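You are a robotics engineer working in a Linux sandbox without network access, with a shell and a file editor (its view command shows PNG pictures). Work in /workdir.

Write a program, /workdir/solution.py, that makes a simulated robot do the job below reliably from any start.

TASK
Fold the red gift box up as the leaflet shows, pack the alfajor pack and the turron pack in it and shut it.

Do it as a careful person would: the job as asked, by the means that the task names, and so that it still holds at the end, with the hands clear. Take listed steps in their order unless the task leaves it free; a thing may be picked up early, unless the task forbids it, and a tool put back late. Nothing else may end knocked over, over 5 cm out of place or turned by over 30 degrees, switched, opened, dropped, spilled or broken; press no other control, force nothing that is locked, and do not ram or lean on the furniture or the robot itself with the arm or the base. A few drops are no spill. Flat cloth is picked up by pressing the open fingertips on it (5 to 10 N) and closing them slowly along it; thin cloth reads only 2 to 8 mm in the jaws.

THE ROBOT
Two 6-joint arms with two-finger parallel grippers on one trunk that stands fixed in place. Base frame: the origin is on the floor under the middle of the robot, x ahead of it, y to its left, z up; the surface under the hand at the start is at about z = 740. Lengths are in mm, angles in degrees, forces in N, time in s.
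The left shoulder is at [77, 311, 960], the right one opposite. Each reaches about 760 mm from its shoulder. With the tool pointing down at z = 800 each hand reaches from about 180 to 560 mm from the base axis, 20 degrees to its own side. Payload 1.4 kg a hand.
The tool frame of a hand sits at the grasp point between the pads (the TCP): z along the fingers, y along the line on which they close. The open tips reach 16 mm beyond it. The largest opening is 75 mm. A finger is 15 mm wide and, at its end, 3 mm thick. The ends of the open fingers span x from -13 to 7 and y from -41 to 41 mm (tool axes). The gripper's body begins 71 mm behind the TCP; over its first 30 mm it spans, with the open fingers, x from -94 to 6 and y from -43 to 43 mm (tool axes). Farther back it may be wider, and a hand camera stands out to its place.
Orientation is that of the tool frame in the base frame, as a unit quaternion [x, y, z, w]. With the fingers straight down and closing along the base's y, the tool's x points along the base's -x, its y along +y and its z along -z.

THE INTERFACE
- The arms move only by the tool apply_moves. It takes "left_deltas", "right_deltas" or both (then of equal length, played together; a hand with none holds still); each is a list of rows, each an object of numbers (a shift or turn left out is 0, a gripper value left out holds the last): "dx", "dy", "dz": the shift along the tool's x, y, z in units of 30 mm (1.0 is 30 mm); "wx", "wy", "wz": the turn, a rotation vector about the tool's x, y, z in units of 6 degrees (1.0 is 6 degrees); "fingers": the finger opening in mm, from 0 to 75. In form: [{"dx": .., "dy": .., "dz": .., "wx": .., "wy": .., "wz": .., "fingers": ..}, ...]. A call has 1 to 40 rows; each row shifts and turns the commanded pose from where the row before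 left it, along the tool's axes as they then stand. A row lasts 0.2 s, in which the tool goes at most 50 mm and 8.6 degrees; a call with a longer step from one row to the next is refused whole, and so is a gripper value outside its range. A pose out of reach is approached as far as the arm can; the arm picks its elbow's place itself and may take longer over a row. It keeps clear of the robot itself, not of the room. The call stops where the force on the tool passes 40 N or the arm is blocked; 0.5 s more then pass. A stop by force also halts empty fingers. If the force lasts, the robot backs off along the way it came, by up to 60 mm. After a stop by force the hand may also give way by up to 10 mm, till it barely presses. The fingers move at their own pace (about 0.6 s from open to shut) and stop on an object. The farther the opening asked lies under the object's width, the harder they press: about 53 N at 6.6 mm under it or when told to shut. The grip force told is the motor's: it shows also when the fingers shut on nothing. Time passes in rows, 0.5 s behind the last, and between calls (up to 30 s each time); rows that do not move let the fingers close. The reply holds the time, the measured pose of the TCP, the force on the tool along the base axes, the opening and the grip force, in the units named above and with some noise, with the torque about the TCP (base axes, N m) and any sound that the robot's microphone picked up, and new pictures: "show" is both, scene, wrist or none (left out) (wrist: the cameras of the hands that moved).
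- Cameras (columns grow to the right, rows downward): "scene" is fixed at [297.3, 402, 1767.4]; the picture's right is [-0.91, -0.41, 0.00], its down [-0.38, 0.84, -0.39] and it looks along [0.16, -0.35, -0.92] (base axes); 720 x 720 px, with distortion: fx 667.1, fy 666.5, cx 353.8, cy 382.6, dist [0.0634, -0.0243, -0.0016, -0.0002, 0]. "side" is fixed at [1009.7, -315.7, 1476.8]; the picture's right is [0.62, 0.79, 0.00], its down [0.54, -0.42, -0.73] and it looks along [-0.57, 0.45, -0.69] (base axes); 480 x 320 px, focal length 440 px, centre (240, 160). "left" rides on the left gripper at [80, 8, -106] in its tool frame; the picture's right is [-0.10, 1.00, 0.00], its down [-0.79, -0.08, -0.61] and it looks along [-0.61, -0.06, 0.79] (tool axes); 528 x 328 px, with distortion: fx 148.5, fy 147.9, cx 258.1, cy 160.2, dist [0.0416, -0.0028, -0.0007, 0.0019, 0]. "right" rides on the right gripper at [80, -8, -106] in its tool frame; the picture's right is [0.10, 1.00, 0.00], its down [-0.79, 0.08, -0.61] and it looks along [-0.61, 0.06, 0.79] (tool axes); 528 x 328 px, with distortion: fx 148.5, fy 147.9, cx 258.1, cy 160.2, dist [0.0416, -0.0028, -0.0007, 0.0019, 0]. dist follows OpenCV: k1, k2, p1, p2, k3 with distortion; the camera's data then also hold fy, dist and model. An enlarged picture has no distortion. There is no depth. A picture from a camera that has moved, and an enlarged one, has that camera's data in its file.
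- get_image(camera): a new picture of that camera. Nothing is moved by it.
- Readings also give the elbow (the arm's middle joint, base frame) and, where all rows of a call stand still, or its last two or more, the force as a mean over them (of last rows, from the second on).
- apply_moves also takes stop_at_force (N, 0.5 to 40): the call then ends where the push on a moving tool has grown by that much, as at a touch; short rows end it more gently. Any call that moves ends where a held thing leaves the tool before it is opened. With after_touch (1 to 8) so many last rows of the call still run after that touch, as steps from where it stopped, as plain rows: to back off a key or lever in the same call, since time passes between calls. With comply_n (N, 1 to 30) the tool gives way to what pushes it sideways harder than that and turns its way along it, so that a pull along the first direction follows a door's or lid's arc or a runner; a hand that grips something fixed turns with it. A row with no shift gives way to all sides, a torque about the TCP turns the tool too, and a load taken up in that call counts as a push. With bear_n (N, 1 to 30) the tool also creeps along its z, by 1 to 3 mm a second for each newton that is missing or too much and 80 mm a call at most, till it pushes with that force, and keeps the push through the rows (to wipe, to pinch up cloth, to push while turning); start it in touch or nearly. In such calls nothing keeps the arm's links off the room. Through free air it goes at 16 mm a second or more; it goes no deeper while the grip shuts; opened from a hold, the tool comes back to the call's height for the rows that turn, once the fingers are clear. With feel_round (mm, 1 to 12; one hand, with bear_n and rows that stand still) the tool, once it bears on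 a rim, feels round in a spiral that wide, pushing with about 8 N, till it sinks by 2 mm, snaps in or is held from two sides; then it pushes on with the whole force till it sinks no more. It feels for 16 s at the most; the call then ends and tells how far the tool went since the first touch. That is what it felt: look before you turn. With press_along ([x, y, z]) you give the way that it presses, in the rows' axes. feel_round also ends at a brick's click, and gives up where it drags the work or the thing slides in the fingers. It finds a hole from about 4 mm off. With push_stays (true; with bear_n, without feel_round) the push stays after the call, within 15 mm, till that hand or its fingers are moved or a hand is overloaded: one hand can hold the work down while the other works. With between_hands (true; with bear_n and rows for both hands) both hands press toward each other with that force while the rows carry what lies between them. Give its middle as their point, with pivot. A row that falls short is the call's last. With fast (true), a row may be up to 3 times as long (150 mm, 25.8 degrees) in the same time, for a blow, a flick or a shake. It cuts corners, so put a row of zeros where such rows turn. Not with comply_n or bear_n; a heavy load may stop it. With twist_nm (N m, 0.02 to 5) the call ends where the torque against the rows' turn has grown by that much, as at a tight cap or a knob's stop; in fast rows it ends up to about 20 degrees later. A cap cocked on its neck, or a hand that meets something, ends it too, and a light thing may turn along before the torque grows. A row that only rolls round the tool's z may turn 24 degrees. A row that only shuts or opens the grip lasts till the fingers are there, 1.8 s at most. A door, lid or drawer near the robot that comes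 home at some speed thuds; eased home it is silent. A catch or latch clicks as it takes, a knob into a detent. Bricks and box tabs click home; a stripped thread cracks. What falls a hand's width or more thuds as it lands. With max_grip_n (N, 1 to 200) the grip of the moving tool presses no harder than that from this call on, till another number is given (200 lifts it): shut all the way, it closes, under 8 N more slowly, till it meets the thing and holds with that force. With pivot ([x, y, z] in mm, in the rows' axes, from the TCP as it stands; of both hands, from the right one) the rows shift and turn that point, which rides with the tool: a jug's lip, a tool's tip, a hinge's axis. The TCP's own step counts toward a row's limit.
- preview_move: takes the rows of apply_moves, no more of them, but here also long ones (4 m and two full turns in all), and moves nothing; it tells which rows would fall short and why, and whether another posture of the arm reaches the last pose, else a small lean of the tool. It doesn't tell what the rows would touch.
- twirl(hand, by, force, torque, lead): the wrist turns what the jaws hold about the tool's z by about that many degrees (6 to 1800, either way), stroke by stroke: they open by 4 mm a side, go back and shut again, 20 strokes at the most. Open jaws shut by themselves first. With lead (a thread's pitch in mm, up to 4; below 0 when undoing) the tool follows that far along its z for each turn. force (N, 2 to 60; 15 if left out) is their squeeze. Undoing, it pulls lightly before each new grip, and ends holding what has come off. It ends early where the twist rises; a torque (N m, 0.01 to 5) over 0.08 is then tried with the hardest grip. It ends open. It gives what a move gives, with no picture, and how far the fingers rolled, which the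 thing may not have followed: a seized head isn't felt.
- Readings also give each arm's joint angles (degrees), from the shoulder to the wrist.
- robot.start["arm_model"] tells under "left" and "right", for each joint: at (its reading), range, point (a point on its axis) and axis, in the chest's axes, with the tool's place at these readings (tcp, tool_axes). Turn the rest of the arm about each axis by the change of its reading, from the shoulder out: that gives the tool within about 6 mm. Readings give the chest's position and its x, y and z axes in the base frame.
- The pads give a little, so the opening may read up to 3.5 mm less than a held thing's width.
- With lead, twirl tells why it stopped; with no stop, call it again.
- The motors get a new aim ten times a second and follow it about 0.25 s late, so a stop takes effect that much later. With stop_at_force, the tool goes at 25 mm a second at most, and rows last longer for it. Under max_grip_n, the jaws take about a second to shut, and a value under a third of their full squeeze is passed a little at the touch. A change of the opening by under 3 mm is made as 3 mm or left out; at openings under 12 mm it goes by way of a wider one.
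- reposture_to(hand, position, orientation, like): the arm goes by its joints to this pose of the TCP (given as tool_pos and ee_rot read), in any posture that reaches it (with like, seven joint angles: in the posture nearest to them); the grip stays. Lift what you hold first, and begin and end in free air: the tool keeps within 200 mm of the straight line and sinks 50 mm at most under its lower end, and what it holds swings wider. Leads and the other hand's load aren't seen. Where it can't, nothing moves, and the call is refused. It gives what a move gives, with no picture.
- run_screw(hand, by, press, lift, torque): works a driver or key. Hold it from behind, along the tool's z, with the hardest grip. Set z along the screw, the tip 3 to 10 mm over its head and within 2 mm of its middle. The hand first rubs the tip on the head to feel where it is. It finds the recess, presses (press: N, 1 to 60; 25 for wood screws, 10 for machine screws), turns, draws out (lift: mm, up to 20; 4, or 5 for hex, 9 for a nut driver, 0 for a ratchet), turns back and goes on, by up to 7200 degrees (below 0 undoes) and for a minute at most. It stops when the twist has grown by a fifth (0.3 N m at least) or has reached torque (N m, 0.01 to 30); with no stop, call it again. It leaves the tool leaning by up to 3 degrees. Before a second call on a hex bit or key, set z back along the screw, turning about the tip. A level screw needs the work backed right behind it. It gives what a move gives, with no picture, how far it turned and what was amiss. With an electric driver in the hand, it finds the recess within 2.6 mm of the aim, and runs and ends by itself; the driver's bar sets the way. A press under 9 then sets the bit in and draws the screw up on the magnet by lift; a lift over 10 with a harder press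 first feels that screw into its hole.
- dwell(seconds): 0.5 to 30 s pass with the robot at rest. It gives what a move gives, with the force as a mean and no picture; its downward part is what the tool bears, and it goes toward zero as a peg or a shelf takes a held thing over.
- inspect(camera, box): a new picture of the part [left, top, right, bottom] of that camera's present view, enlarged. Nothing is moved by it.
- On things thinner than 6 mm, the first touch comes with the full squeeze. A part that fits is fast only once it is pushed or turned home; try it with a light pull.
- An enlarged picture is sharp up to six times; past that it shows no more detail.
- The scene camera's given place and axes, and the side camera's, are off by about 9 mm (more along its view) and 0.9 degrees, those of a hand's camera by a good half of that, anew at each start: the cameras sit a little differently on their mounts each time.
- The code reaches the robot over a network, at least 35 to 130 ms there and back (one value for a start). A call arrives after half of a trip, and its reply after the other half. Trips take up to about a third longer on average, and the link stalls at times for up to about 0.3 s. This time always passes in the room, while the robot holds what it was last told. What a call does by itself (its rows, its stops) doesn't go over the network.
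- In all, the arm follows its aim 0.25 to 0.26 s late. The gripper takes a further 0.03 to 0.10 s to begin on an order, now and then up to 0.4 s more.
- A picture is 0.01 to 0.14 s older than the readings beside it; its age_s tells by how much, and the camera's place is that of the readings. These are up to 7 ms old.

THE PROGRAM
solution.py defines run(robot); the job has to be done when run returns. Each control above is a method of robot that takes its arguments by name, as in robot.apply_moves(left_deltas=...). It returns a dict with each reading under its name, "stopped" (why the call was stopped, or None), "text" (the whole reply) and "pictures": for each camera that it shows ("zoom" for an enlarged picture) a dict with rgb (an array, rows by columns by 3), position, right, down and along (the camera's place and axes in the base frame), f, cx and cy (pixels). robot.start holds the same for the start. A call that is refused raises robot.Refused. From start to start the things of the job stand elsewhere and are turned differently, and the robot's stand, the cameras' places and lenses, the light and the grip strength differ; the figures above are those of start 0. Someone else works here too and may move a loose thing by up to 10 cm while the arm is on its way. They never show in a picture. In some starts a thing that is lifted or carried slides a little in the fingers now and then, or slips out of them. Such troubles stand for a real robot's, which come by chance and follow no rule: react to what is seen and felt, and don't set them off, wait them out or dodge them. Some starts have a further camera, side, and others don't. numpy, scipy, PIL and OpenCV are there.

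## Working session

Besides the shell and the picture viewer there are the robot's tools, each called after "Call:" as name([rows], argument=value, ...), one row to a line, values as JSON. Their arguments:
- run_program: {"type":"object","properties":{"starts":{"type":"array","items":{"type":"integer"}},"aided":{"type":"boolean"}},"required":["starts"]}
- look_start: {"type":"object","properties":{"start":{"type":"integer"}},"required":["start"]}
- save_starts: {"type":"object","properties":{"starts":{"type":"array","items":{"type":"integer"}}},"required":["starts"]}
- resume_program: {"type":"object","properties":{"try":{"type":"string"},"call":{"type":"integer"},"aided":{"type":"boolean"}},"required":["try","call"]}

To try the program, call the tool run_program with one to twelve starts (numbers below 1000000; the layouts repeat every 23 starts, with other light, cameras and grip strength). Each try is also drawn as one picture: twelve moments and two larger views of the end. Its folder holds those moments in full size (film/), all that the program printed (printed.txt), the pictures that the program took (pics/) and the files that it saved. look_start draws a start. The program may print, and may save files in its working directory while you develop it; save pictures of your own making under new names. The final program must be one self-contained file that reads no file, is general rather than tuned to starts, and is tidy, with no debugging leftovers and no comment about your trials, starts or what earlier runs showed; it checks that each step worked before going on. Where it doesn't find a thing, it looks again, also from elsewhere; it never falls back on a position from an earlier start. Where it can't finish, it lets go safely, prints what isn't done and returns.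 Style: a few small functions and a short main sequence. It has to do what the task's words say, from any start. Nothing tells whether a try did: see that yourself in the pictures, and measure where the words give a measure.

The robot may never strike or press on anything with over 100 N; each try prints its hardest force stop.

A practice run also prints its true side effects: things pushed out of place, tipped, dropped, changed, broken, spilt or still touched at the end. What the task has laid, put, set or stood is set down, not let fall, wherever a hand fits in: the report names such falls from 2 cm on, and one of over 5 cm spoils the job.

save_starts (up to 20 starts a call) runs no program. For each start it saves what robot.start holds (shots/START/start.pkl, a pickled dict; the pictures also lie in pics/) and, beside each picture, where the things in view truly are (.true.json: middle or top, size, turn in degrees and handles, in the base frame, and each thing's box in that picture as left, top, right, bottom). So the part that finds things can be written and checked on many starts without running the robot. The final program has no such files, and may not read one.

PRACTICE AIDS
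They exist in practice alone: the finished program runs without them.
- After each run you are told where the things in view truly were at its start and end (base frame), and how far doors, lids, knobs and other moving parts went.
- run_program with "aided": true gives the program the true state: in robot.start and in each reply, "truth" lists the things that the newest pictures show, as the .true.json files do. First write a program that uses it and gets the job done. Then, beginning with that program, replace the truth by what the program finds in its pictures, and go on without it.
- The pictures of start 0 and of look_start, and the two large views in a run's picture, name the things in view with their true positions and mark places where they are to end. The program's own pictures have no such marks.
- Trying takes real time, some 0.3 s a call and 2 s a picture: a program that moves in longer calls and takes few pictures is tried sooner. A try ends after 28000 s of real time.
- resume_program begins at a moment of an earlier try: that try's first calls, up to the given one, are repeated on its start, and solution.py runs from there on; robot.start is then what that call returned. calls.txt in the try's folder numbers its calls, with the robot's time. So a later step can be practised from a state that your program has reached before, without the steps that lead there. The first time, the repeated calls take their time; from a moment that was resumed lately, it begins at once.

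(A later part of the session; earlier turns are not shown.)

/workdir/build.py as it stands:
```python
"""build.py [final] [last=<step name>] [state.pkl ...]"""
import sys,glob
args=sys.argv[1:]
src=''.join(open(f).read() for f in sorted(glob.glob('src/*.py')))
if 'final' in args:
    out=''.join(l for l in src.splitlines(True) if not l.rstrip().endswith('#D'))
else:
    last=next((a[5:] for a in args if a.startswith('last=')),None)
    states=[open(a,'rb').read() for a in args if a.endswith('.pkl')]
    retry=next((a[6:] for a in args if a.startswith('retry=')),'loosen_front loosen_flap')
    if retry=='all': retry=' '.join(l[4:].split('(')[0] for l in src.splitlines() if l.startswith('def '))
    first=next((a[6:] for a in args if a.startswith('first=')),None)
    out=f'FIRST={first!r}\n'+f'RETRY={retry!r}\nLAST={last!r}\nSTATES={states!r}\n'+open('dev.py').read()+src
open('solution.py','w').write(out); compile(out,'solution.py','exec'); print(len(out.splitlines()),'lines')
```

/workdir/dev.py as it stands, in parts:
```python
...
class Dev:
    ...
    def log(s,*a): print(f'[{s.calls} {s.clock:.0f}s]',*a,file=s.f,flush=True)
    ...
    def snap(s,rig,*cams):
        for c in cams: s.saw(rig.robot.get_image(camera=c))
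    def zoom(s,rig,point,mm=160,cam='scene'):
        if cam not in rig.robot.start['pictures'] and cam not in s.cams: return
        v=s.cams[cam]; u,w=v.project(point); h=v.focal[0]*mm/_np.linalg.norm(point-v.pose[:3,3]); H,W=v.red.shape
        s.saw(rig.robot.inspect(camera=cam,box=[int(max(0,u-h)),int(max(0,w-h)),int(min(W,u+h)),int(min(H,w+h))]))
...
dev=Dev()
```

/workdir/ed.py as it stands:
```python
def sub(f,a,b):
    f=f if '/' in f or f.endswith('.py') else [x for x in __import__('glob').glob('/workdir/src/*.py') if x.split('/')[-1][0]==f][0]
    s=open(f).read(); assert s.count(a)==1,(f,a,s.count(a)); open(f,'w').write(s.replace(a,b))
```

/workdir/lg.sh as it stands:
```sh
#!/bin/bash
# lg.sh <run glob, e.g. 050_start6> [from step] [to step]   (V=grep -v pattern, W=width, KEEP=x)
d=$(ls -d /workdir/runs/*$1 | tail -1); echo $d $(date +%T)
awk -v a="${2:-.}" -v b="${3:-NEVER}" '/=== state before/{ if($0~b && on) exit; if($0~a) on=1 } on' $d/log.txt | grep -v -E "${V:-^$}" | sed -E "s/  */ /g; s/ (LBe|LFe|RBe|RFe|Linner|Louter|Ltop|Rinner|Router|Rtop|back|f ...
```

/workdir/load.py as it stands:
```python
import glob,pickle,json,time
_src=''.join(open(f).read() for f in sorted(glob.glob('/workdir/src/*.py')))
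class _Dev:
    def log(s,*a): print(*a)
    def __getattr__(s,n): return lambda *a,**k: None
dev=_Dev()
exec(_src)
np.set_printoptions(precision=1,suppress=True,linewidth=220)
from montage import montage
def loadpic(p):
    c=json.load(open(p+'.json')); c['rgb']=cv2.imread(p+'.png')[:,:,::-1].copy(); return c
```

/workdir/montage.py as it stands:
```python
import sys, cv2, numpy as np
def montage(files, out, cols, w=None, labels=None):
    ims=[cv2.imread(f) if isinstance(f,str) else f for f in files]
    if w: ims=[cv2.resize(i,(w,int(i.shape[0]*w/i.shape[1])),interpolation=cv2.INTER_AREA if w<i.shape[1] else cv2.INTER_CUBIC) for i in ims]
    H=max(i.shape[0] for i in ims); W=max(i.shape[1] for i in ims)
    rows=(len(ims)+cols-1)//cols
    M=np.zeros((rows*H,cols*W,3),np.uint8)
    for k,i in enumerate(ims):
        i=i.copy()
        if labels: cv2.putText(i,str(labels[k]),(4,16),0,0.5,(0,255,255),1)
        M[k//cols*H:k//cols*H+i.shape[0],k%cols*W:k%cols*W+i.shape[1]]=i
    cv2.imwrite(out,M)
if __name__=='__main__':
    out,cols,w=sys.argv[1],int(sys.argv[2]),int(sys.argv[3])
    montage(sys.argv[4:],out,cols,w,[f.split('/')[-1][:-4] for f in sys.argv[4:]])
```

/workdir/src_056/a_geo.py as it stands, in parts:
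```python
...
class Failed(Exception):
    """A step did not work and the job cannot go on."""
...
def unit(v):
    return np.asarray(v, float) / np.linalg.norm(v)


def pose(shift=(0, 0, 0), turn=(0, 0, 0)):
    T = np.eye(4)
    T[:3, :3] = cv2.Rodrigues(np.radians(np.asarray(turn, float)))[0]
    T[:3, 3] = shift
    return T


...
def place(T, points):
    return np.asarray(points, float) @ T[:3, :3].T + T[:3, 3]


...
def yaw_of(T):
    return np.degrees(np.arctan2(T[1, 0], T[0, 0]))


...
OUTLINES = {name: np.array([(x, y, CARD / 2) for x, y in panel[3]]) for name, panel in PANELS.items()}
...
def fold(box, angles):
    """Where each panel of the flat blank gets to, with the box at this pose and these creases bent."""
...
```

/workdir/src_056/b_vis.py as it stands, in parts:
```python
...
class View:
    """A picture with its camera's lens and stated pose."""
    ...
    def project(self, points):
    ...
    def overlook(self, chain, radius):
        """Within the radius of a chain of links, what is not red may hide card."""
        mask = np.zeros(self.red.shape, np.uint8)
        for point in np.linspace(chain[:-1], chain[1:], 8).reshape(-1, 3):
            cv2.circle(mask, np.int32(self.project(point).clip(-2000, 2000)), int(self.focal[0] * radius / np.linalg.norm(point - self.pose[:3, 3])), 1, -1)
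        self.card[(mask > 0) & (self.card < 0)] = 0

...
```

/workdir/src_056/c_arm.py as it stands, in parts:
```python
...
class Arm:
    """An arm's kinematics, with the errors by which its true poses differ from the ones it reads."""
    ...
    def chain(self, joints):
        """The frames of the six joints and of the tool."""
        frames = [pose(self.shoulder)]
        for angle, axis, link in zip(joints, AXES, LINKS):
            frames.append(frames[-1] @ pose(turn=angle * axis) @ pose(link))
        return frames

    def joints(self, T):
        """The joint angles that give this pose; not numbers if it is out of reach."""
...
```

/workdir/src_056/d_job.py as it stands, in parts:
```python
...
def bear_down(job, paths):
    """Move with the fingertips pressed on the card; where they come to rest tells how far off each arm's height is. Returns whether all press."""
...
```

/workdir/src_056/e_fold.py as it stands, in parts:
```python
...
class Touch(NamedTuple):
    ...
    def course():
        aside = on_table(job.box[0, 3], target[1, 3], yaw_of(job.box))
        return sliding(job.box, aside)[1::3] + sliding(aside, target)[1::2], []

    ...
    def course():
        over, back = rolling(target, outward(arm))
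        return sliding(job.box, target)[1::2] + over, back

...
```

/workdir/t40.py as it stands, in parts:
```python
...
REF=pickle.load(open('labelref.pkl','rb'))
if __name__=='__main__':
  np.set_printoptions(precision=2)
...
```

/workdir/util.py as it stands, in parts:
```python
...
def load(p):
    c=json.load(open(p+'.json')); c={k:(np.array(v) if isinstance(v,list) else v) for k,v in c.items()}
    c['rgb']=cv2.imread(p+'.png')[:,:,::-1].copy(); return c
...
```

```bash
cd /workdir && cat > look.py <<'E'
"""look.py run call[_cam] ... : montage of kept looks with the model drawn"""
exec(open('load.py').read())
import sys
def load_look(p):
    d=pickle.load(open(p,'rb')); rgb=cv2.imdecode(d['jpg'],1)[...,::-1].astype(np.float32)
    v=View.__new__(View); vars(v).update(d['view']); v.rgb=rgb; r,g,b=np.moveaxis(rgb,2,0)
    v.red=(r-g)/(r+g+20); v.warm=(r-b)/(r+b+20); v.card=np.where(v.red>0.28,1.0,np.where(v.red>0.03,-1.0,0.0))
    if 'scene' in p:
        for a,T in zip((Arm('left',1),Arm('right',-1)),d['reads']): v.overlook(np.array(a.chain(a.joints(T)))[:,:3,3],70)
    return v,d
def draw(v,box,angles,col=(0,255,0),im=None):
    im=np.ascontiguousarray(v.rgb[...,::-1].astype(np.uint8)) if im is None else im
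    for n,F in fold(box,angles).items():
        if n: cv2.polylines(im,[np.int32(v.project(place(F,np.linspace(OUTLINES[n],np.roll(OUTLINES[n],-1,0),5,axis=1).reshape(-1,3))).clip(-3000,3000))],True,col,1)
    return im
if __name__=='__main__' and sys.argv[0].endswith('look.py'):
    ims=[]; run=None
    for a in sys.argv[1:]:
        if 'start' in a: run=a; continue
        for p in sorted(glob.glob(f'runs/{run}/look_{int(a):03d}_*.pkl')):
            v,d=load_look(p); im=draw(v,d['box'],d['angles'])
            if 'scene' in p:
                c=v.project(d['box'][:3,3]); h=int(v.focal[0]*380/np.linalg.norm(d['box'][:3,3]-v.pose[:3,3])); im=cv2.copyMakeBorder(im,500,500,500,500,0)[int(c[1])+500-h:int(c[1])+500+h,int(c[0])+500-h:int(c[0])+500+h]; im=cv2.resize(im,(528,528))
            im=cv2.copyMakeBorder(im,0,528-im.shape[0],0,0,0); cv2.putText(im,p[5:-4],(4,14),0,0.5,(255,255,0),1); ims.append(im)
    n=min(3,len(ims)); ims+=[ims[0]*0]*(-len(ims)%n)
    cv2.imwrite('/tmp/m.png',np.vstack([np.hstack(ims[i:i+n]) for i in range(0,len(ims),n)]))
E
for n in 1 11 15; do ls runs/056_start$n/look_0[3-6]*scene.pkl | tr '\n' ' ' | sed 's/runs[^ ]*look_//g'; echo; done
```

```text
035_scene.pkl 036_scene.pkl 038_scene.pkl 053_scene.pkl 054_scene.pkl 056_scene.pkl 064_scene.pkl 067_scene.pkl 
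035_scene.pkl 036_scene.pkl 038_scene.pkl 052_scene.pkl 053_scene.pkl 055_scene.pkl 063_scene.pkl 066_scene.pkl 
035_scene.pkl 036_scene.pkl 038_scene.pkl 056_scene.pkl 057_scene.pkl 059_scene.pkl 067_scene.pkl 
```

```bash
cd /workdir && python3 look.py 056_start1 38 53 056_start11 38 52 056_start15 38 56
```

```text
(no output)
```

View /tmp/m.png

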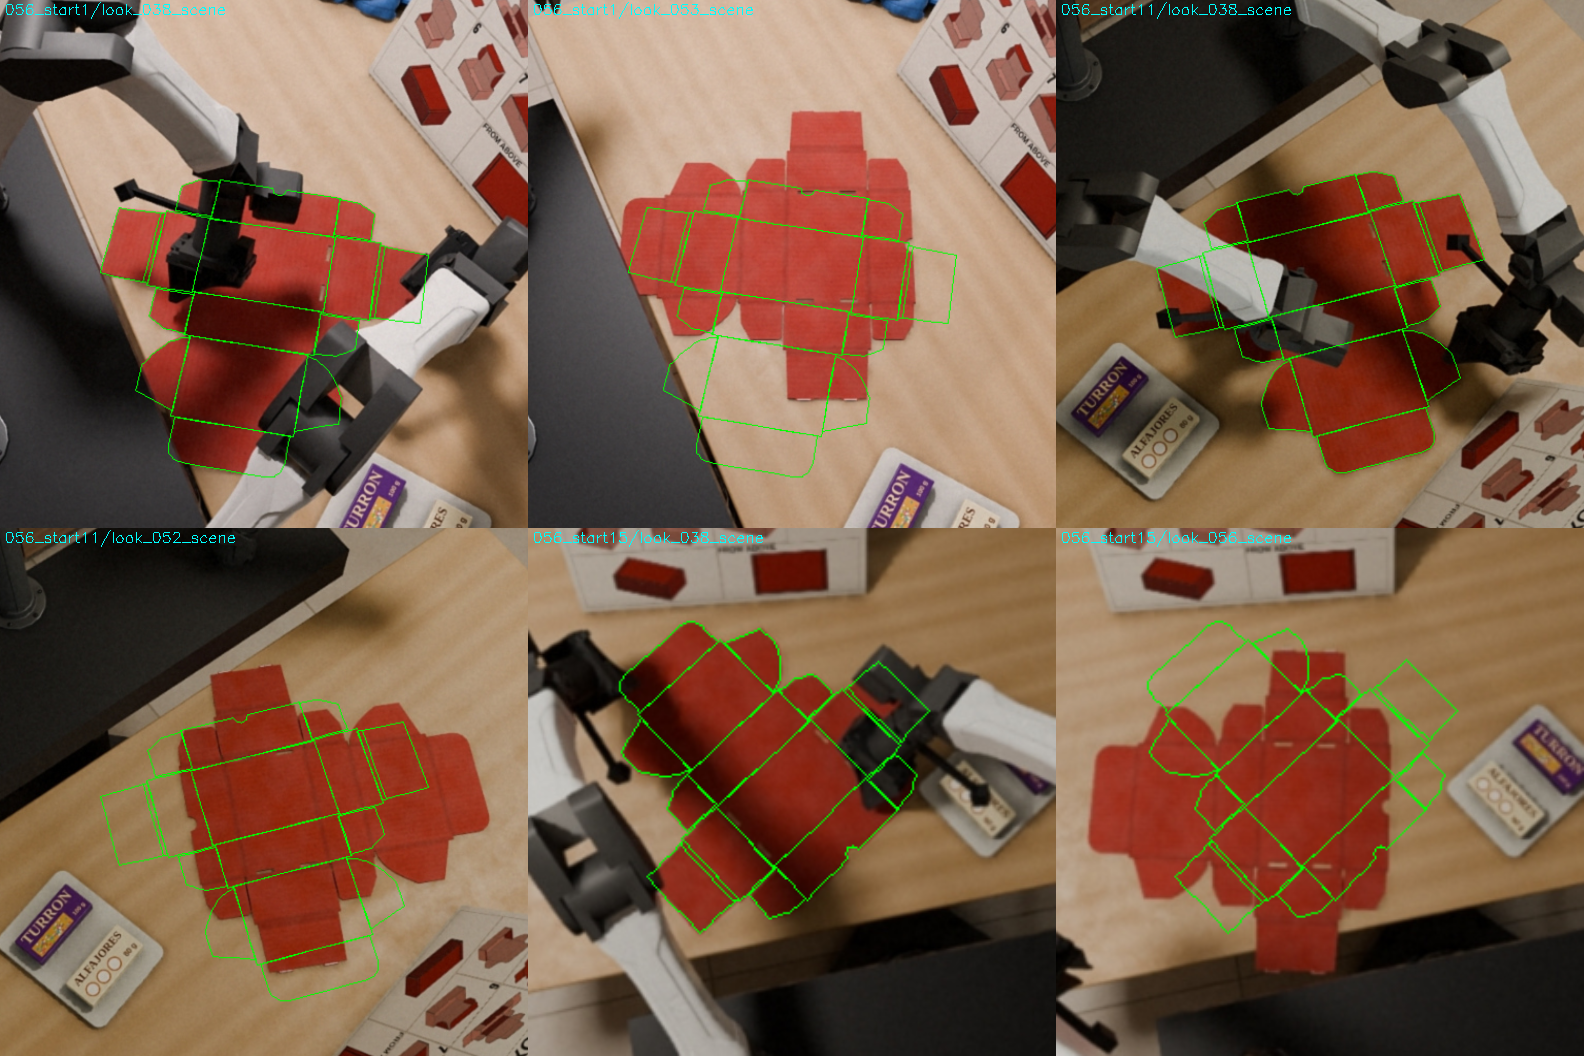

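```bash
cd /workdir && cp src/d_job.py /tmp/d_job.bak && python3 - <<'E'
from ed import sub
sub('d','''            for first in range(0, count - 1, 5):
                bear_down(job, {arm: path[first:first + 5] for arm, path in paths.items()})
''','''            for first in range(0, count - 1, 1):
                bear_down(job, {arm: path[first:first + 1] for arm, path in paths.items()})
                dev.log('row',first,[ (unit(t[first+1]-t[first])*10) for t in tracks.values()], course[first+1][:2,3], round(yaw_of(course[first+1])))
                if max(np.linalg.norm(a.force) for a in rig.arms)>20:
                    dev.zoom(rig,np.array([job.near+30,course[first][1,3]+50,740]),260); dev.snap(rig,'scene','left','right'); raise Failed('jam')
''')
E
python3 build.py last=loosen_front retry=none; cp /tmp/d_job.bak src/d_job.py
```

```text
1599 lines
```

Call:
run_program(starts=[1,15], aided=true)

```text
start 1: the program ran to its end; ended at 73 s after 64 calls; force stops 1, the hardest at 40 N; side effects: sweet box right side is still touched; picture: runs/057_start1/film.png
truly, at the start (base frame, mm): red gift box middle [376.0, 114.0, 741.0], turned 145.0 degrees; alfajor pack middle [403.0, -330.0, 758.0], turned 36.0 degrees; red gift box inside top [374.0, 110.0, 743.0], turned 145.0 degrees; turron pack middle [351.0, -257.0, 758.0], turned 36.0 degrees; red gift box back wall middle [324.0, 38.0, 741.0], turned to -0.0 degrees (shut 90.0, open 0.0); red gift box right back ear middle [229.0, 106.0, 741.0], turned to 0.0 degrees (shut 90.0, open 0.0); red gift box right outer wall middle [273.0, 186.0, 741.0], turned to -0.0 degrees (shut 90.0, open 0.0); red gift box lid middle [272.0, -35.0, 741.0], turned to -0.0 degrees (shut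 90.0, open 0.0); red gift box front wall middle [428.0, 188.0, 741.0], turned to 0.0 degrees (shut 90.0, open 0.0); red gift box right wall top middle [243.0, 206.0, 741.0], turned to 0.0 degrees (shut 90.0, open 0.0); red gift box left back ear middle [420.0, -27.0, 741.0], turned to 0.0 degrees (shut 90.0, open 0.0); red gift box right lid wing middle [185.0, 25.0, 741.0], turned to 0.0 degrees (shut 90.0, open 0.0); red gift box left outer wall middle [479.0, 41.0, 741.0], turned to -0.0 degrees (shut 90.0, open 0.0); red gift box right front ear middle [333.0, 254.0, 741.0], turned to -0.0 degrees (shut 90.0, open 0.0); red gift box right inner wall middle [215.0, 227.0, 741.0], turned to 0.0 degrees (shut 90.0, open 0.0); red gift box left lid wing middle [359.0, -96.0, 741.0], turned to 0.0 degrees (shut 90.0, open 0.0)
truly, at the end (base frame, mm): red gift box middle [428.0, 109.0, 742.0], turned 53.0 degrees; alfajor pack middle [403.0, -330.0, 758.0], turned 36.0 degrees; red gift box inside top [425.0, 112.0, 743.0], turned 53.0 degrees; turron pack middle [351.0, -257.0, 758.0], turned 36.0 degrees; red gift box right back ear middle [425.0, 256.0, 742.0], turned to 0.1 degrees (shut 90.0, open 0.0); red gift box right outer wall middle [503.0, 211.0, 741.0], turned to -0.0 degrees (shut 90.0, open 0.0); red gift box left inner wall middle [311.0, -49.0, 742.0], turned to 0.1 degrees (shut 90.0, open 0.0); red gift box right wall top middle [525.0, 239.0, 742.0], turned to 0.2 degrees (shut 90.0, open 0.0); red gift box left wall top middle [332.0, -21.0, 742.0], turned to -0.1 degrees (shut 90.0, open 0.0); red gift box left back ear middle [287.0, 70.0, 742.0], turned to 0.2 degrees (shut 90.0, open 0.0); red gift box right inner wall middle [546.0,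 268.0, 742.0], turned to 0.1 degrees (shut 90.0, open 0.0); red gift box left outer wall middle [353.0, 8.0, 742.0], turned to 0.0 degrees (shut 90.0, open 0.0); red gift box back wall middle [355.0, 164.0, 741.0], turned to 0.0 degrees (shut 90.0, open 0.0); red gift box right lid wing middle [346.0, 303.0, 742.0], turned to 0.1 degrees (shut 90.0, open 0.0); red gift box right front ear middle [570.0, 149.0, 742.0], turned to 0.2 degrees (shut 90.0, open 0.0); red gift box left lid wing middle [219.0, 133.0, 742.0], turned to 0.1 degrees (shut 90.0, open 0.0)
truly, parts that move: red gift box back wall turns from 90 (shut) to 0 (open) degrees: -0 at the start, -0 to -0 on the way, 0 at the end; red gift box right back ear turns from 90 (shut) to 0 (open) degrees: 0 at the start, -0.1 to 0.1 on the way, 0.1 at the end; red gift box right outer wall turns from 90 (shut) to 0 (open) degrees: -0 at the start, -0 to -0 on the way, -0 at the end; red gift box lid turns from 90 (shut) to 0 (open) degrees: -0 at the start, -0 to -0 on the way, 0 at the end; red gift box front wall turns from 90 (shut) to 0 (open) degrees: 0 at the start, 0 to 0 on the way, 0 at the end; red gift box right wall top turns from 90 (shut) to 0 (open) degrees: 0 at the start, 0 to 0.2 on the way, 0.2 at the end; red gift box left back ear turns from 90 (shut) to 0 (open) degrees: 0 at the start, 0 to 0.2 on the way, 0.2 at the end; red gift box right lid wing turns from 90 (shut) to 0 (open) degrees: 0 at the start, 0 to 0.1 on the way, 0.1 at the end
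Stopped while loosen_front: a move was cut short: stopped in row 1 (right hand): the force on the tool passed its limit at 40 N (the readings are from after the stop); the commanded pose is now the measured one. Not done: loosen_front.

start 15: the program ran to its end; ended at 115 s after 98 calls; force stops 0; side effects: none; picture: runs/057_start15/film.png
truly, at the start (base frame, mm): red gift box middle [415.0, 187.0, 741.0], turned -57.0 degrees; alfajor pack middle [351.0, -62.0, 758.0], turned -149.0 degrees; red gift box inside top [418.0, 189.0, 743.0], turned -57.0 degrees; turron pack middle [397.0, -140.0, 758.0], turned -149.0 degrees; red gift box left inner wall middle [308.0, 353.0, 741.0], turned to 0.0 degrees (shut 90.0, open 0.0); red gift box left wall top middle [327.0, 323.0, 741.0], turned to 0.0 degrees (shut 90.0, open 0.0); red gift box left outer wall middle [347.0, 293.0, 741.0], turned to -0.0 degrees (shut 90.0, open 0.0); red gift box left back ear middle [428.0, 334.0, 741.0], turned to 0.0 degrees (shut 90.0, open 0.0); red gift box left front ear middle [276.0, 236.0, 741.0], turned to -0.0 degrees (shut 90.0, open 0.0); red gift box left lid wing middle [510.0, 375.0, 741.0], turned to 0.0 degrees (shut 90.0, open 0.0); sweets board middle [374.0, -101.0, 744.0], turned -149.0 degrees; red gift box back wall middle [492.0, 237.0, 741.0], turned to -0.0 degrees (shut 90.0, open 0.0); red gift box front wall middle [338.0, 138.0, 741.0], turned to 0.0 degrees (shut 90.0, open 0.0)
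truly, at the end (base frame, mm): red gift box middle [389.0, 171.0, 742.0], turned 6.0 degrees; alfajor pack middle [351.0, -62.0, 758.0], turned -149.0 degrees; red gift box inside top [389.0, 175.0, 743.0], turned 6.0 degrees; turron pack middle [397.0, -140.0, 758.0], turned -149.0 degrees; red gift box front wall middle [399.0, 83.0, 754.0], turned to 23.8 degrees (shut 90.0, open 0.0); red gift box left front ear middle [283.0, 72.0, 754.0], turned to 0.3 degrees (shut 90.0, open 0.0); red gift box left outer wall middle [264.0, 157.0, 742.0], turned to 0.1 degrees (shut 90.0, open 0.0); red gift box right front ear middle [514.0, 97.0, 754.0], turned to 0.1 degrees (shut 90.0, open 0.0); red gift box left wall top middle [228.0, 153.0, 742.0], turned to -0.0 degrees (shut 90.0, open 0.0); red gift box back wall middle [379.0, 262.0, 742.0], turned to -0.1 degrees (shut 90.0, open 0.0); red gift box right outer wall middle [514.0, 185.0, 742.0], turned to 0.1 degrees (shut 90.0, open 0.0); red gift box left back ear middle [263.0, 248.0, 742.0], turned to 0.2 degrees (shut 90.0, open 0.0); red gift box left inner wall middle [193.0, 149.0, 742.0], turned to 0.0 degrees (shut 90.0, open 0.0); red gift box right wall top middle [550.0, 189.0, 742.0], turned to -0.0 degrees (shut 90.0, open 0.0); sweets board middle [374.0, -101.0, 744.0], turned -149.0 degrees; red gift box right back ear middle [494.0, 274.0, 742.0], turned to 0.2 degrees (shut 90.0, open 0.0)
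truly, parts that move: red gift box left inner wall turns from 90 (shut) to 0 (open) degrees: 0 at the start, 0 to 0 on the way, 0 at the end; red gift box left wall top turns from 90 (shut) to 0 (open) degrees: 0 at the start, 0 to 0 on the way, -0 at the end; red gift box left outer wall turns from 90 (shut) to 0 (open) degrees: -0 at the start, -0 to 0.1 on the way, 0.1 at the end; red gift box left back ear turns from 90 (shut) to 0 (open) degrees: 0 at the start, 0 to 0.2 on the way, 0.2 at the end; red gift box left front ear turns from 90 (shut) to 0 (open) degrees: -0 at the start, -0 to 0.3 on the way, 0.3 at the end; red gift box left lid wing turns from 90 (shut) to 0 (open) degrees: 0 at the start, 0 to 0.2 on the way, 0.2 at the end; red gift box back wall turns from 90 (shut) to 0 (open) degrees: -0 at the start, -0.1 to -0 on the way, -0.1 at the end; red gift box front wall turns from 90 (shut) to 0 (open) degrees: 0 at the start, 0 to 54.4 on the way, 23.8 at the end
```

```bash
cd /workdir && for n in 1 15; do ./lg.sh 057_start$n loosen_front | sed -n '/drop/,$p' | sed -E 's/array//g' | cut -c1-110 | awk '/ row /{print buf " " $0; buf=""; next} {sub(/^\[[0-9]+ [0-9]+s\] /,""); sub(/ w .*/,""); buf=buf " " $0} END{print substr(buf,1,500)}' | cut -c1-230 | tail -17; done
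```

```text
 L tip [305.8 229.9 744.7] off [-4. -2.4 0.1] F [-1. -0.1 7.4] R tip [522. -14.5 746.9] off [5. 3.2 0.7] F [5.7 1.4 8.6] [50 61s] row 7 [([7.1, 7. , 0. ]), ([-7.5, -6.6, 0. ])] [438.6 162. ] 114
 L tip [316. 238.8 744.5] off [-3.9 -1.7 -0.1] F [-1.5 -2. 6.7] R tip [501. -26.7 745. ] off [1.6 3.5 -1. ] F [2.3 0.3 9. ] [51 62s] row 8 [([7.8, 6.2, 0. ]), ([-8.2, -5.8, 0. ])] [440.6 156.8] 107
 L tip [328.3 248.8 744.8] off [-2.6 1.4 0.3] F [-2.5 -0.4 5.9] R tip [480.5 -37.5 744.7] off [-0. 3.2 -1. ] F [0.9 2.1 6.5] [52 63s] row 9 [([8.4, 5.4, 0. ]), ([-8.7, -4.9, 0. ])] [442. 151.5] 101
 L tip [339.8 255.1 744.6] off [-2.7 1.9 0.1] F [-2.4 -0.2 6.8] R tip [463. -45.9 745.8] off [2.2 3.3 0.4] F [2.2 0.8 9.4] [53 64s] row 10 [([9. , 4.5, 0. ]), ([-9.2, -3.9, 0. ])] [442.8 146. ] 95
 L tip [350. 259.3 744.9] off [-4.6 1.5 0.3] F [-4.2 -0.7 7. ] R tip [439.6 -54.1 744. ] off [-0.5 1.4 -1.2] F [1.1 0.1 3.9] [54 64s] row 11 [([9.4, 3.5, 0. ]), ([-9.6, -2.9, 0. ])] [443. 140.5] 89
 L tip [362.7 262. 744.6] off [-4.5 1.1 0.1] F [-3.3 1. 9.3] R tip [420.6 -58. 746.8] off [1.6 1.7 1.9] F [5.7 -0.9 9.5] [55 65s] row 12 [([9.7, 2.5, 0. ]), ([-9.8, -1.9, 0. ])] [442.6 135. ] 83
 L tip [374.9 263.4 744.6] off [-5.1 0.6 0.1] F [-4.1 0.1 8.5] R tip [396.5 -60.2 744.6] off [-1.1 1.3 -0.1] F [3.8 -1.2 10.2] [56 66s] row 13 [([9.9, 1.4, 0. ]), ([-10. , -0.9, 0. ])] [441.6 129.5] 77
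 L tip [389.2 264.6 744.9] off [-3.8 1.4 0.3] F [-2.9 -1.1 7.3] R tip [374.7 -59.5 745. ] off [-1.4 1.5 0.5] F [4.4 -0.7 9.2] [57 67s] row 14 [([10. , 0.4, 0. ]), ([-10. , 0.2, 0. ])] [440.1 124.2] 71
 L tip [400.7 263. 743.9] off [-5.2 0.7 -0.6] F [-4. 0.7 6.1] R tip [352.2 -57.7 744. ] off [-2.4 0.6 -0.5] F [3.5 0.3 5.9] [58 68s] row 15 [([10. , -0.7, 0. ]), ([-9.9, 1.3, 0. ])] [438. 119.1] 65
 L tip [414. 260.4 744.5] off [-4.7 0.3 -0.1] F [-3.2 1.1 6.7] R tip [329.7 -52.7 744.4] off [-4. 0.6 -0.1] F [2.2 -0.8 7. ] [59 69s] row 16 [([9.8, -1.8, 0. ]), ([-9.7, 2.3, 0. ])] [435.4 114.2] 59
 L tip [426.9 256.1 744.4] off [-4.3 -0.3 -0.1] F [-4.8 0.3 6. ] R tip [311.3 -45.5 744.4] off [-2.1 0.6 -0.1] F [4.1 -1.2 6.9] [60 69s] row 17 [([9.6, -2.8, 0. ]), ([-9.4, 3.3, 0. ])] [432.3 109.7] 53
 L tip [439. 251.6 744.7] off [-4.2 0.1 0.1] F [-3.1 0.1 6.5] R tip [292.9 -36.2 744.5] off [-1.1 0.6 0. ] F [3.7 -0.5 6.3] [61 70s] row 18 [([9.3, -3.8, 0. ]), ([-9. , 4.3, 0. ])] [428.7 105.4] 47
 L tip [449.2 245.1 744.5] off [-5.4 -0.3 -0.1] F [-3.6 0.6 7.3] R tip [273.9 -25. 743.8] off [-1.6 0.6 -0.7] F [2.6 -1.3 4.6] [62 71s] row 19 [([8.8, -4.8, 0. ]), ([-8.5, 5.2, 0. ])] [424.7 101.6] 40
 L tip [463. 237.9 744.9] off [-2.3 -0.1 0.3] F [-1.5 1.4 6.5] R tip [260.4 -11.6 741.8] off [1.9 0.7 -2.8] F [3.9 -2.7 3.9] [63 72s] row 20 [([8.2, -5.7, 0. ]), ([-7.9, 6.1, 0. ])] [420.3 98.3] 34
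 [64 73s] !! stopped in row 1 (right hand): the force on the tool passed its limit at 40 N (the readings are fr
 L tip [466.3 230.9 745.4] off [-8.8 1.3 0.6] F [0.6 -0.4 -0.3] R tip [255.9 -8.5 744.7] off [13. -11.1 0.2] F [0.3 0.2 -0.1] [64 73s] FAILED loosen_front a move was cut short: stopped in row 1 (right hand): the force on the tool 

 L tip [545.7 441.8 745.3] off [1.6 -1.2 -0.5] F [2.4 -0.5 7.9] R tip [298.8 156.8 746.6] off [-3.6 -2.6 0.6] F [4. -3.9 11.6] [50 59s] row 3 [([-7.9, 6.2, 0. ]), ([-7.9, 6.2, 0. ])] [347.9 256.4] -56
 L tip [528.4 455.7 745.4] off [1.6 -2.5 -0.3] F [1.9 -2.7 7.2] R tip [312.3 147.3 744.8] off [-3.7 -3.5 -1.2] F [-3.6 1.2 7.1] [51 60s] row 4 [([-7.5, 6.6, 0. ]), ([8.5, -5.3, 0. ])] [351.1 252.1] -50
 L tip [511.6 469.7 746.4] off [3.6 -1.7 0.9] F [4.6 0.2 8. ] R tip [327.1 139.7 745.5] off [-3.4 -4. -0.5] F [-2.9 -0.6 7. ] [52 61s] row 5 [([-8.2, 5.8, 0. ]), ([9. , -4.4, 0. ])] [354.8 248.1] -44
 L tip [490.4 479.7 744.9] off [2.5 -2.9 -0.5] F [2.3 -2.3 8.4] R tip [339.7 134.8 747. ] off [-6. -3.4 0.9] F [-3.5 2.2 6.3] [53 62s] row 6 [([-8.7, 4.9, 0. ]), ([9.4, -3.4, 0. ])] [359. 244.5] -38
 L tip [470.7 489.2 745.6] off [4. -2.4 0.5] F [3.6 -0.9 8.3] R tip [355.1 129.7 746. ] off [-6.2 -4.5 -0.1] F [-2.5 1.5 6.5] [54 63s] row 7 [([-9.2, 3.9, 0. ]), ([9.7, -2.4, 0. ])] [363.4 241.4] -32
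 L tip [448.2 496.6 744.6] off [3.4 -1.9 -0.4] F [3.6 -0.7 7.1] R tip [370. 126.9 746.8] off [-7.3 -5. 0.6] F [-3.6 -1.3 10.1] [55 63s] row 8 [([-9.6, 3. , 0. ]), ([9.9, -1.4, 0. ])] [368.2 238.8] -26
 L tip [426.6 502.9 745.4] off [4.4 -0. 0.7] F [4.3 1.3 8.3] R tip [386.1 125.5 746.5] off [-7.3 -5.9 0.2] F [-2.5 -0.1 7.9] [56 64s] row 9 [([-9.8, 1.9, 0. ]), ([10. , -0.4, 0. ])] [373.2 236.6] -20
 L tip [403.6 506.2 744.3] off [4.3 1.2 -0.3] F [3.7 0.8 7.7] R tip [399.6 125.9 745.9] off [-9.9 -6.5 -0.7] F [-6.1 -2.9 10.3] [57 65s] row 10 [([-10. , 0.9, 0. ]), ([10. , 0.7, 0. ])] [378.4 235. ] -14
 L tip [382.8 507.9 745. ] off [6.4 3.2 0.5] F [5.1 3.5 9.3] R tip [413.6 127.9 747.2] off [-11.8 -7.4 0.5] F [-3.3 -3.5 10.1] [58 66s] row 11 [([-10. , -0.1, 0. ]), ([9.9, 1.7, 0. ])] [383.7 234. ] -8
 L tip [360.9 506.7 744.4] off [7.4 4.7 -0.1] F [5.1 3.7 9.9] R tip [428. 131.5 746.7] off [-12.9 -8.2 -0.2] F [-3.8 -4.3 10.4] [59 66s] row 12 [([-9.9, -1.2, 0. ]), ([9.6, 2.7, 0. ])] [389.2 233.5] -2
 L tip [340.9 504.6 744.3] off [9.9 7.7 -0.3] F [3.8 6. 11.7] R tip [441.1 137.8 747.4] off [-14.8 -7.9 0.3] F [-4.4 -7.3 14. ] [60 67s] row 13 [([-9.8, -2.2, 0. ]), ([9.3, 3.7, 0. ])] [394.6 233.6] 4
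 L tip [318.3 497. 744.7] off [9. 7.6 0.2] F [3.2 6.2 12.4] R tip [461.3 147.1 748.9] off [-8.8 -6.2 1.6] F [-2.7 -7.9 14.8] [61 68s] row 14 [([-9.5, -3.2, 0. ]), ([8.8, 4.7, 0. ])] [400. 234.3] 10
 L tip [315.8 475.2 744.5] off [6.5 6.7 -0. ] F [0.1 9.2 11. ] R tip [469.2 130.9 747.8] off [-1. -1.4 0.7] F [1.4 1.1 11.8] [62 69s] row 15 [([0., -10., 0.]), ([0., -10., 0.])] [400. 213.4] 10
 L tip [314.6 451.2 744.7] off [5.3 3.5 0.2] F [-0.7 7.8 10.4] R tip [470.7 111.4 745.8] off [0.6 -0. -1.1] F [0.2 2.4 9. ] [63 70s] row 16 [([0., -10., 0.]), ([0., -10., 0.])] [400. 192.5] 10
 L tip [314.2 448.7 833.1] off [0.7 -0.4 -0.5] F [0.1 0.5 -0.9] R tip [467.7 108.6 832. ] off [-1.6 -0.4 -0.8] F [0.5 0.1 -0.7] scene fit [386.6 201.3] -0.2 [257, 256] {} stroke 3 of 3 [([[-45., 267., 0.]]), ([[116., -90., 0.]])] 
 L tip [309.8 447.1 744.1] off [0.5 -0.5 -0.5] F [2.3 2.5 5.6] R tip [533. 125.6 746.7] off [3.2 1.5 -0.9] F [-2.2 -1.4 5.7] [73 80s] row 1 [([-9.4, -3.3, 0. ]), ([6.9, 7.3, 0. ])] [400. 192.5] 10
 L tip [309.7 444.8 834. ] off [1. -1.4 0.1] F [0. 0.6 0.2] R tip [532.1 124.4 832.8] off [-0.5 -0.2 -2.7] F [0.6 1.2 -0.3] scene fit [394.4 187.5] 7.4 [265, 265] {} R tip [231.1 -480.9 959.7] off [0.6 1.9 -0.3] F [0.5 -0.2 0.1] L
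```

```bash
cd /workdir && for d in runs/05[0-3]_start* runs/056*; do echo "${d##*/}: $(awk '/before loosen_front/{on=1} /hand fit|before loosen_flap/{on=0} on' $d/log.txt | grep -E "scene fit|stroke|FAILED" | sed -E 's/^\[[0-9]+ [0-9]+s\] +//; s/scene fit//; s/\[[0-9]+, [0-9]+\] \{\}//; s/array|[()]//g; s/, +0\.\]\]/]/g; s/\[\[+/[/g; s/ +/ /g; s/(FAILED).*/\1/' | awk '/stroke/{print; skip=1; next} {if(skip){skip=0} else print}' | tr '\n' '|' | cut -c1-330)"; done
```

```text
050_start0:  [416.4 88.4] 8.3 |
050_start15:  [399.8 146.4] 6.5 |
050_start22:  [371.3 93.1] 7.0 |
050_start3:  [401.9 155.8] 4.3 |
050_start6:  [395. 95.] 4.0 |
050_start7:  [488.2 96.3] 6.5 |
051_start22:  [369.4 92.1] 7.8 |
051_start3:  [397.8 156.6] 3.1 |
051_start6:  [395.8 95.3] 5.8 |
052_start0:  [504. 80.] 8.0 |stroke 6 of 6 [ 45., 267.], [-116., -90.]]| [419.7 88.6] 8.8 | [419.7 88.5] 8.8 |
052_start13:  [376. 44.] -48.0 |stroke 14 of 14 [-45., 267.], [116., -90.]]|FAILED| [388.6 87.3] 1.8 | [388.6 87.3] 1.8 |stroke 2 of 2 [ 45., 267.], [-116., -90.]]| [396.3 88.1] 7.3 | [396.2 88.1] 7.3 |
052_start15:  [420. 200.] -56.0 |stroke 18 of 18 [-45., 267.], [ 55., -92.]]| [448.8 230.7] -21.2 |stroke 12 of 12 [-45., 267.], [ 55., -92.]]| [402.5 210.4] 5.5 | [402.4 210.6] 5.6 |
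052_start17:  [344. 120.] -20.0 |stroke 7 of 7 [-45., 267.], [116., -90.]]| [382.7 91.3] 3.4 |stroke 3 of 3 [-45., 267.], [116., -90.]]| [392.8 90.8] 8.2 | [393. 90.7] 8.1 |
052_start22:  [376. 108.] -52.0 |stroke 14 of 14 [-45., 267.], [116., -90.]]| [350.4 89.4] -0.5 |stroke 4 of 4 [-45., 267.], [116., -90.]]| [369.7 89. ] 7.3 | [369.6 88.9] 7.3 |
052_start3:  [476. 176.] -32.0 |stroke 16 of 16 [-45., 267.], [116., -90.]]| [404.6 157.4] 6.1 | [404.5 157.7] 6.0 |
052_start4: 
052_start7:  [520. 92.] -4.0 |stroke 6 of 6 [ 45., 267.], [-55., -92.]]| [485.4 92.9] 5.2 | [485.4 92.9] 5.2 |
053_start1:  [388. 116.] 144.0 |stroke 23 of 26 [116., 90.], [-196., 0.]]| [405.8 102. ] 28.1 |FAILED| [401.4 100.2] 27.4 | [401.1 99.1] 26.7 |stroke 5 of 5 [ 45., 267.], [-116., -90.]]|FAILED| [388.3 82.5] 24.4 | [377.9 67.5] 22.3 |stroke 5 of 5 [ 45., 267.], [-116., -90.]]|FAILED|
053_start11:  [348. 144.] -112.0 |stroke 22 of 22 [-108., 190.], [126., 0.]]|FAILED| [389.6 134.7] -39.2 | [389.6 134.7] -39.2 |stroke 11 of 11 [-45., 267.], [116., -90.]]|FAILED| [367.3 107.6] -7.2 | [367.3 107.6] -7.2 |stroke 5 of 5 [-45., 267.], [116., -90.]]| [394.7 95.8] 3.0 |stroke 2 of 2 [-45., 267.], [116., -90.]]| [399.7 94.6] 6.1 |
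053_start17:  [344. 120.] -20.0 |stroke 7 of 7 [-45., 267.], [116., -90.]]| [383.4 93.4] 2.4 |stroke 2 of 2 [ 45., 267.], [-116., -90.]]| [392.4 89.1] 7.2 | [392.6 89. ] 7.2 |
053_start2:  [488. 240.] -116.0 |stroke 13 of 30 [-196., -0.], [116., 90.]]| [374.9 200.2] -85.4 |stroke 15 of 20 [-45., 267.], [126., 0.]]| [392. 166.5] -26.4 |stroke 10 of 10 [-45., 267.], [116., -90.]]| [415.4 111.1] 6.2 | [415.2 111.4] 6.1 |
053_start21:  [580. 224.] 64.0 |stroke 11 of 16 [196., -0.], [-126., 0.]]| [497.9 148.9] 35.1 |stroke 8 of 8 [ 45., 267.], [-116., -90.]]| [470.1 116.4] 15.3 | [470.2 116.5] 15.3 |
053_start22:  [376. 108.] -52.0 |stroke 14 of 14 [-45., 267.], [116., -90.]]| [341.4 85.8] -3.4 |stroke 4 of 4 [-45., 267.], [116., -90.]]| [363.4 86.8] 7.3 | [363.3 86.8] 7.3 |
053_start3:  [476. 176.] -32.0 |stroke 16 of 16 [-45., 267.], [116., -90.]]| [393.6 161.2] 3.4 |stroke 3 of 3 [-45., 267.], [116., -90.]]| [399.3 154.1] 7.2 | [399.2 154.4] 7.1 |
053_start4:  [464. 208.] -8.0 |stroke 8 of 8 [-45., 267.], [ 55., -92.]]| [410.9 145.1] 8.3 | [410.6 145. ] 8.2 |
056_start1:  [388. 116.] 144.0 |stroke 23 of 26 [116., 90.], [-196., 0.]]|FAILED| [444.1 121.6] 63.6 | [444.1 121.6] 63.6 |stroke 10 of 10 [108., 190.], [-116., -90.]]| [399.7 90.6] 14.4 | [399.9 90.6] 14.5 |
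056_start11:  [348. 144.] -112.0 |stroke 22 of 22 [-108., 190.], [126., 0.]]|FAILED| [379.1 137.3] -27.6 | [379.2 137.3] -27.6 |stroke 9 of 9 [-45., 267.], [116., -90.]]| [386.6 96.9] 5.6 | [386.5 96.9] 5.6 |
056_start13:  [376. 44.] -48.0 |stroke 14 of 14 [-45., 267.], [116., -90.]]| [388. 85.4] 3.7 | [388. 85.5] 3.7 |
056_start15:  [420. 200.] -56.0 |stroke 18 of 18 [-45., 267.], [ 55., -92.]]|FAILED| [407.9 229.6] -12.0 | [407.9 229.6] -12.0 |stroke 7 of 7 [-45., 267.], [116., -90.]]| [392.6 188.9] 5.9 | [392.6 189.1] 5.9 |
056_start2:  [488. 240.] -116.0 |stroke 13 of 30 [-196., -0.], [116., 90.]]| [363.7 192.3] -86.1 |stroke 14 of 19 [-45., 267.], [126., 0.]]| [380.2 144.7] -22.1 |stroke 9 of 9 [-45., 267.], [116., -90.]]| [409.9 100.8] 6.5 | [409.8 101.1] 6.4 |
056_start22:  [376. 108.] -52.0 |stroke 14 of 14 [-45., 267.], [116., -90.]]| [348.1 85.9] 1.6 |stroke 3 of 3 [ 45., 267.], [-116., -90.]]| [368.2 85. ] 8.7 | [368.1 85. ] 8.7 |
056_start3:  [476. 176.] -32.0 |stroke 16 of 16 [-45., 267.], [116., -90.]]| [398.2 162.1] 5.9 | [398.1 162.4] 5.9 |
056_start4:  [464. 208.] -8.0 |stroke 8 of 8 [ 45., 267.], [-55., -92.]]| [401.5 127.2] 3.7 | [401.4 127. ] 3.7 |
```

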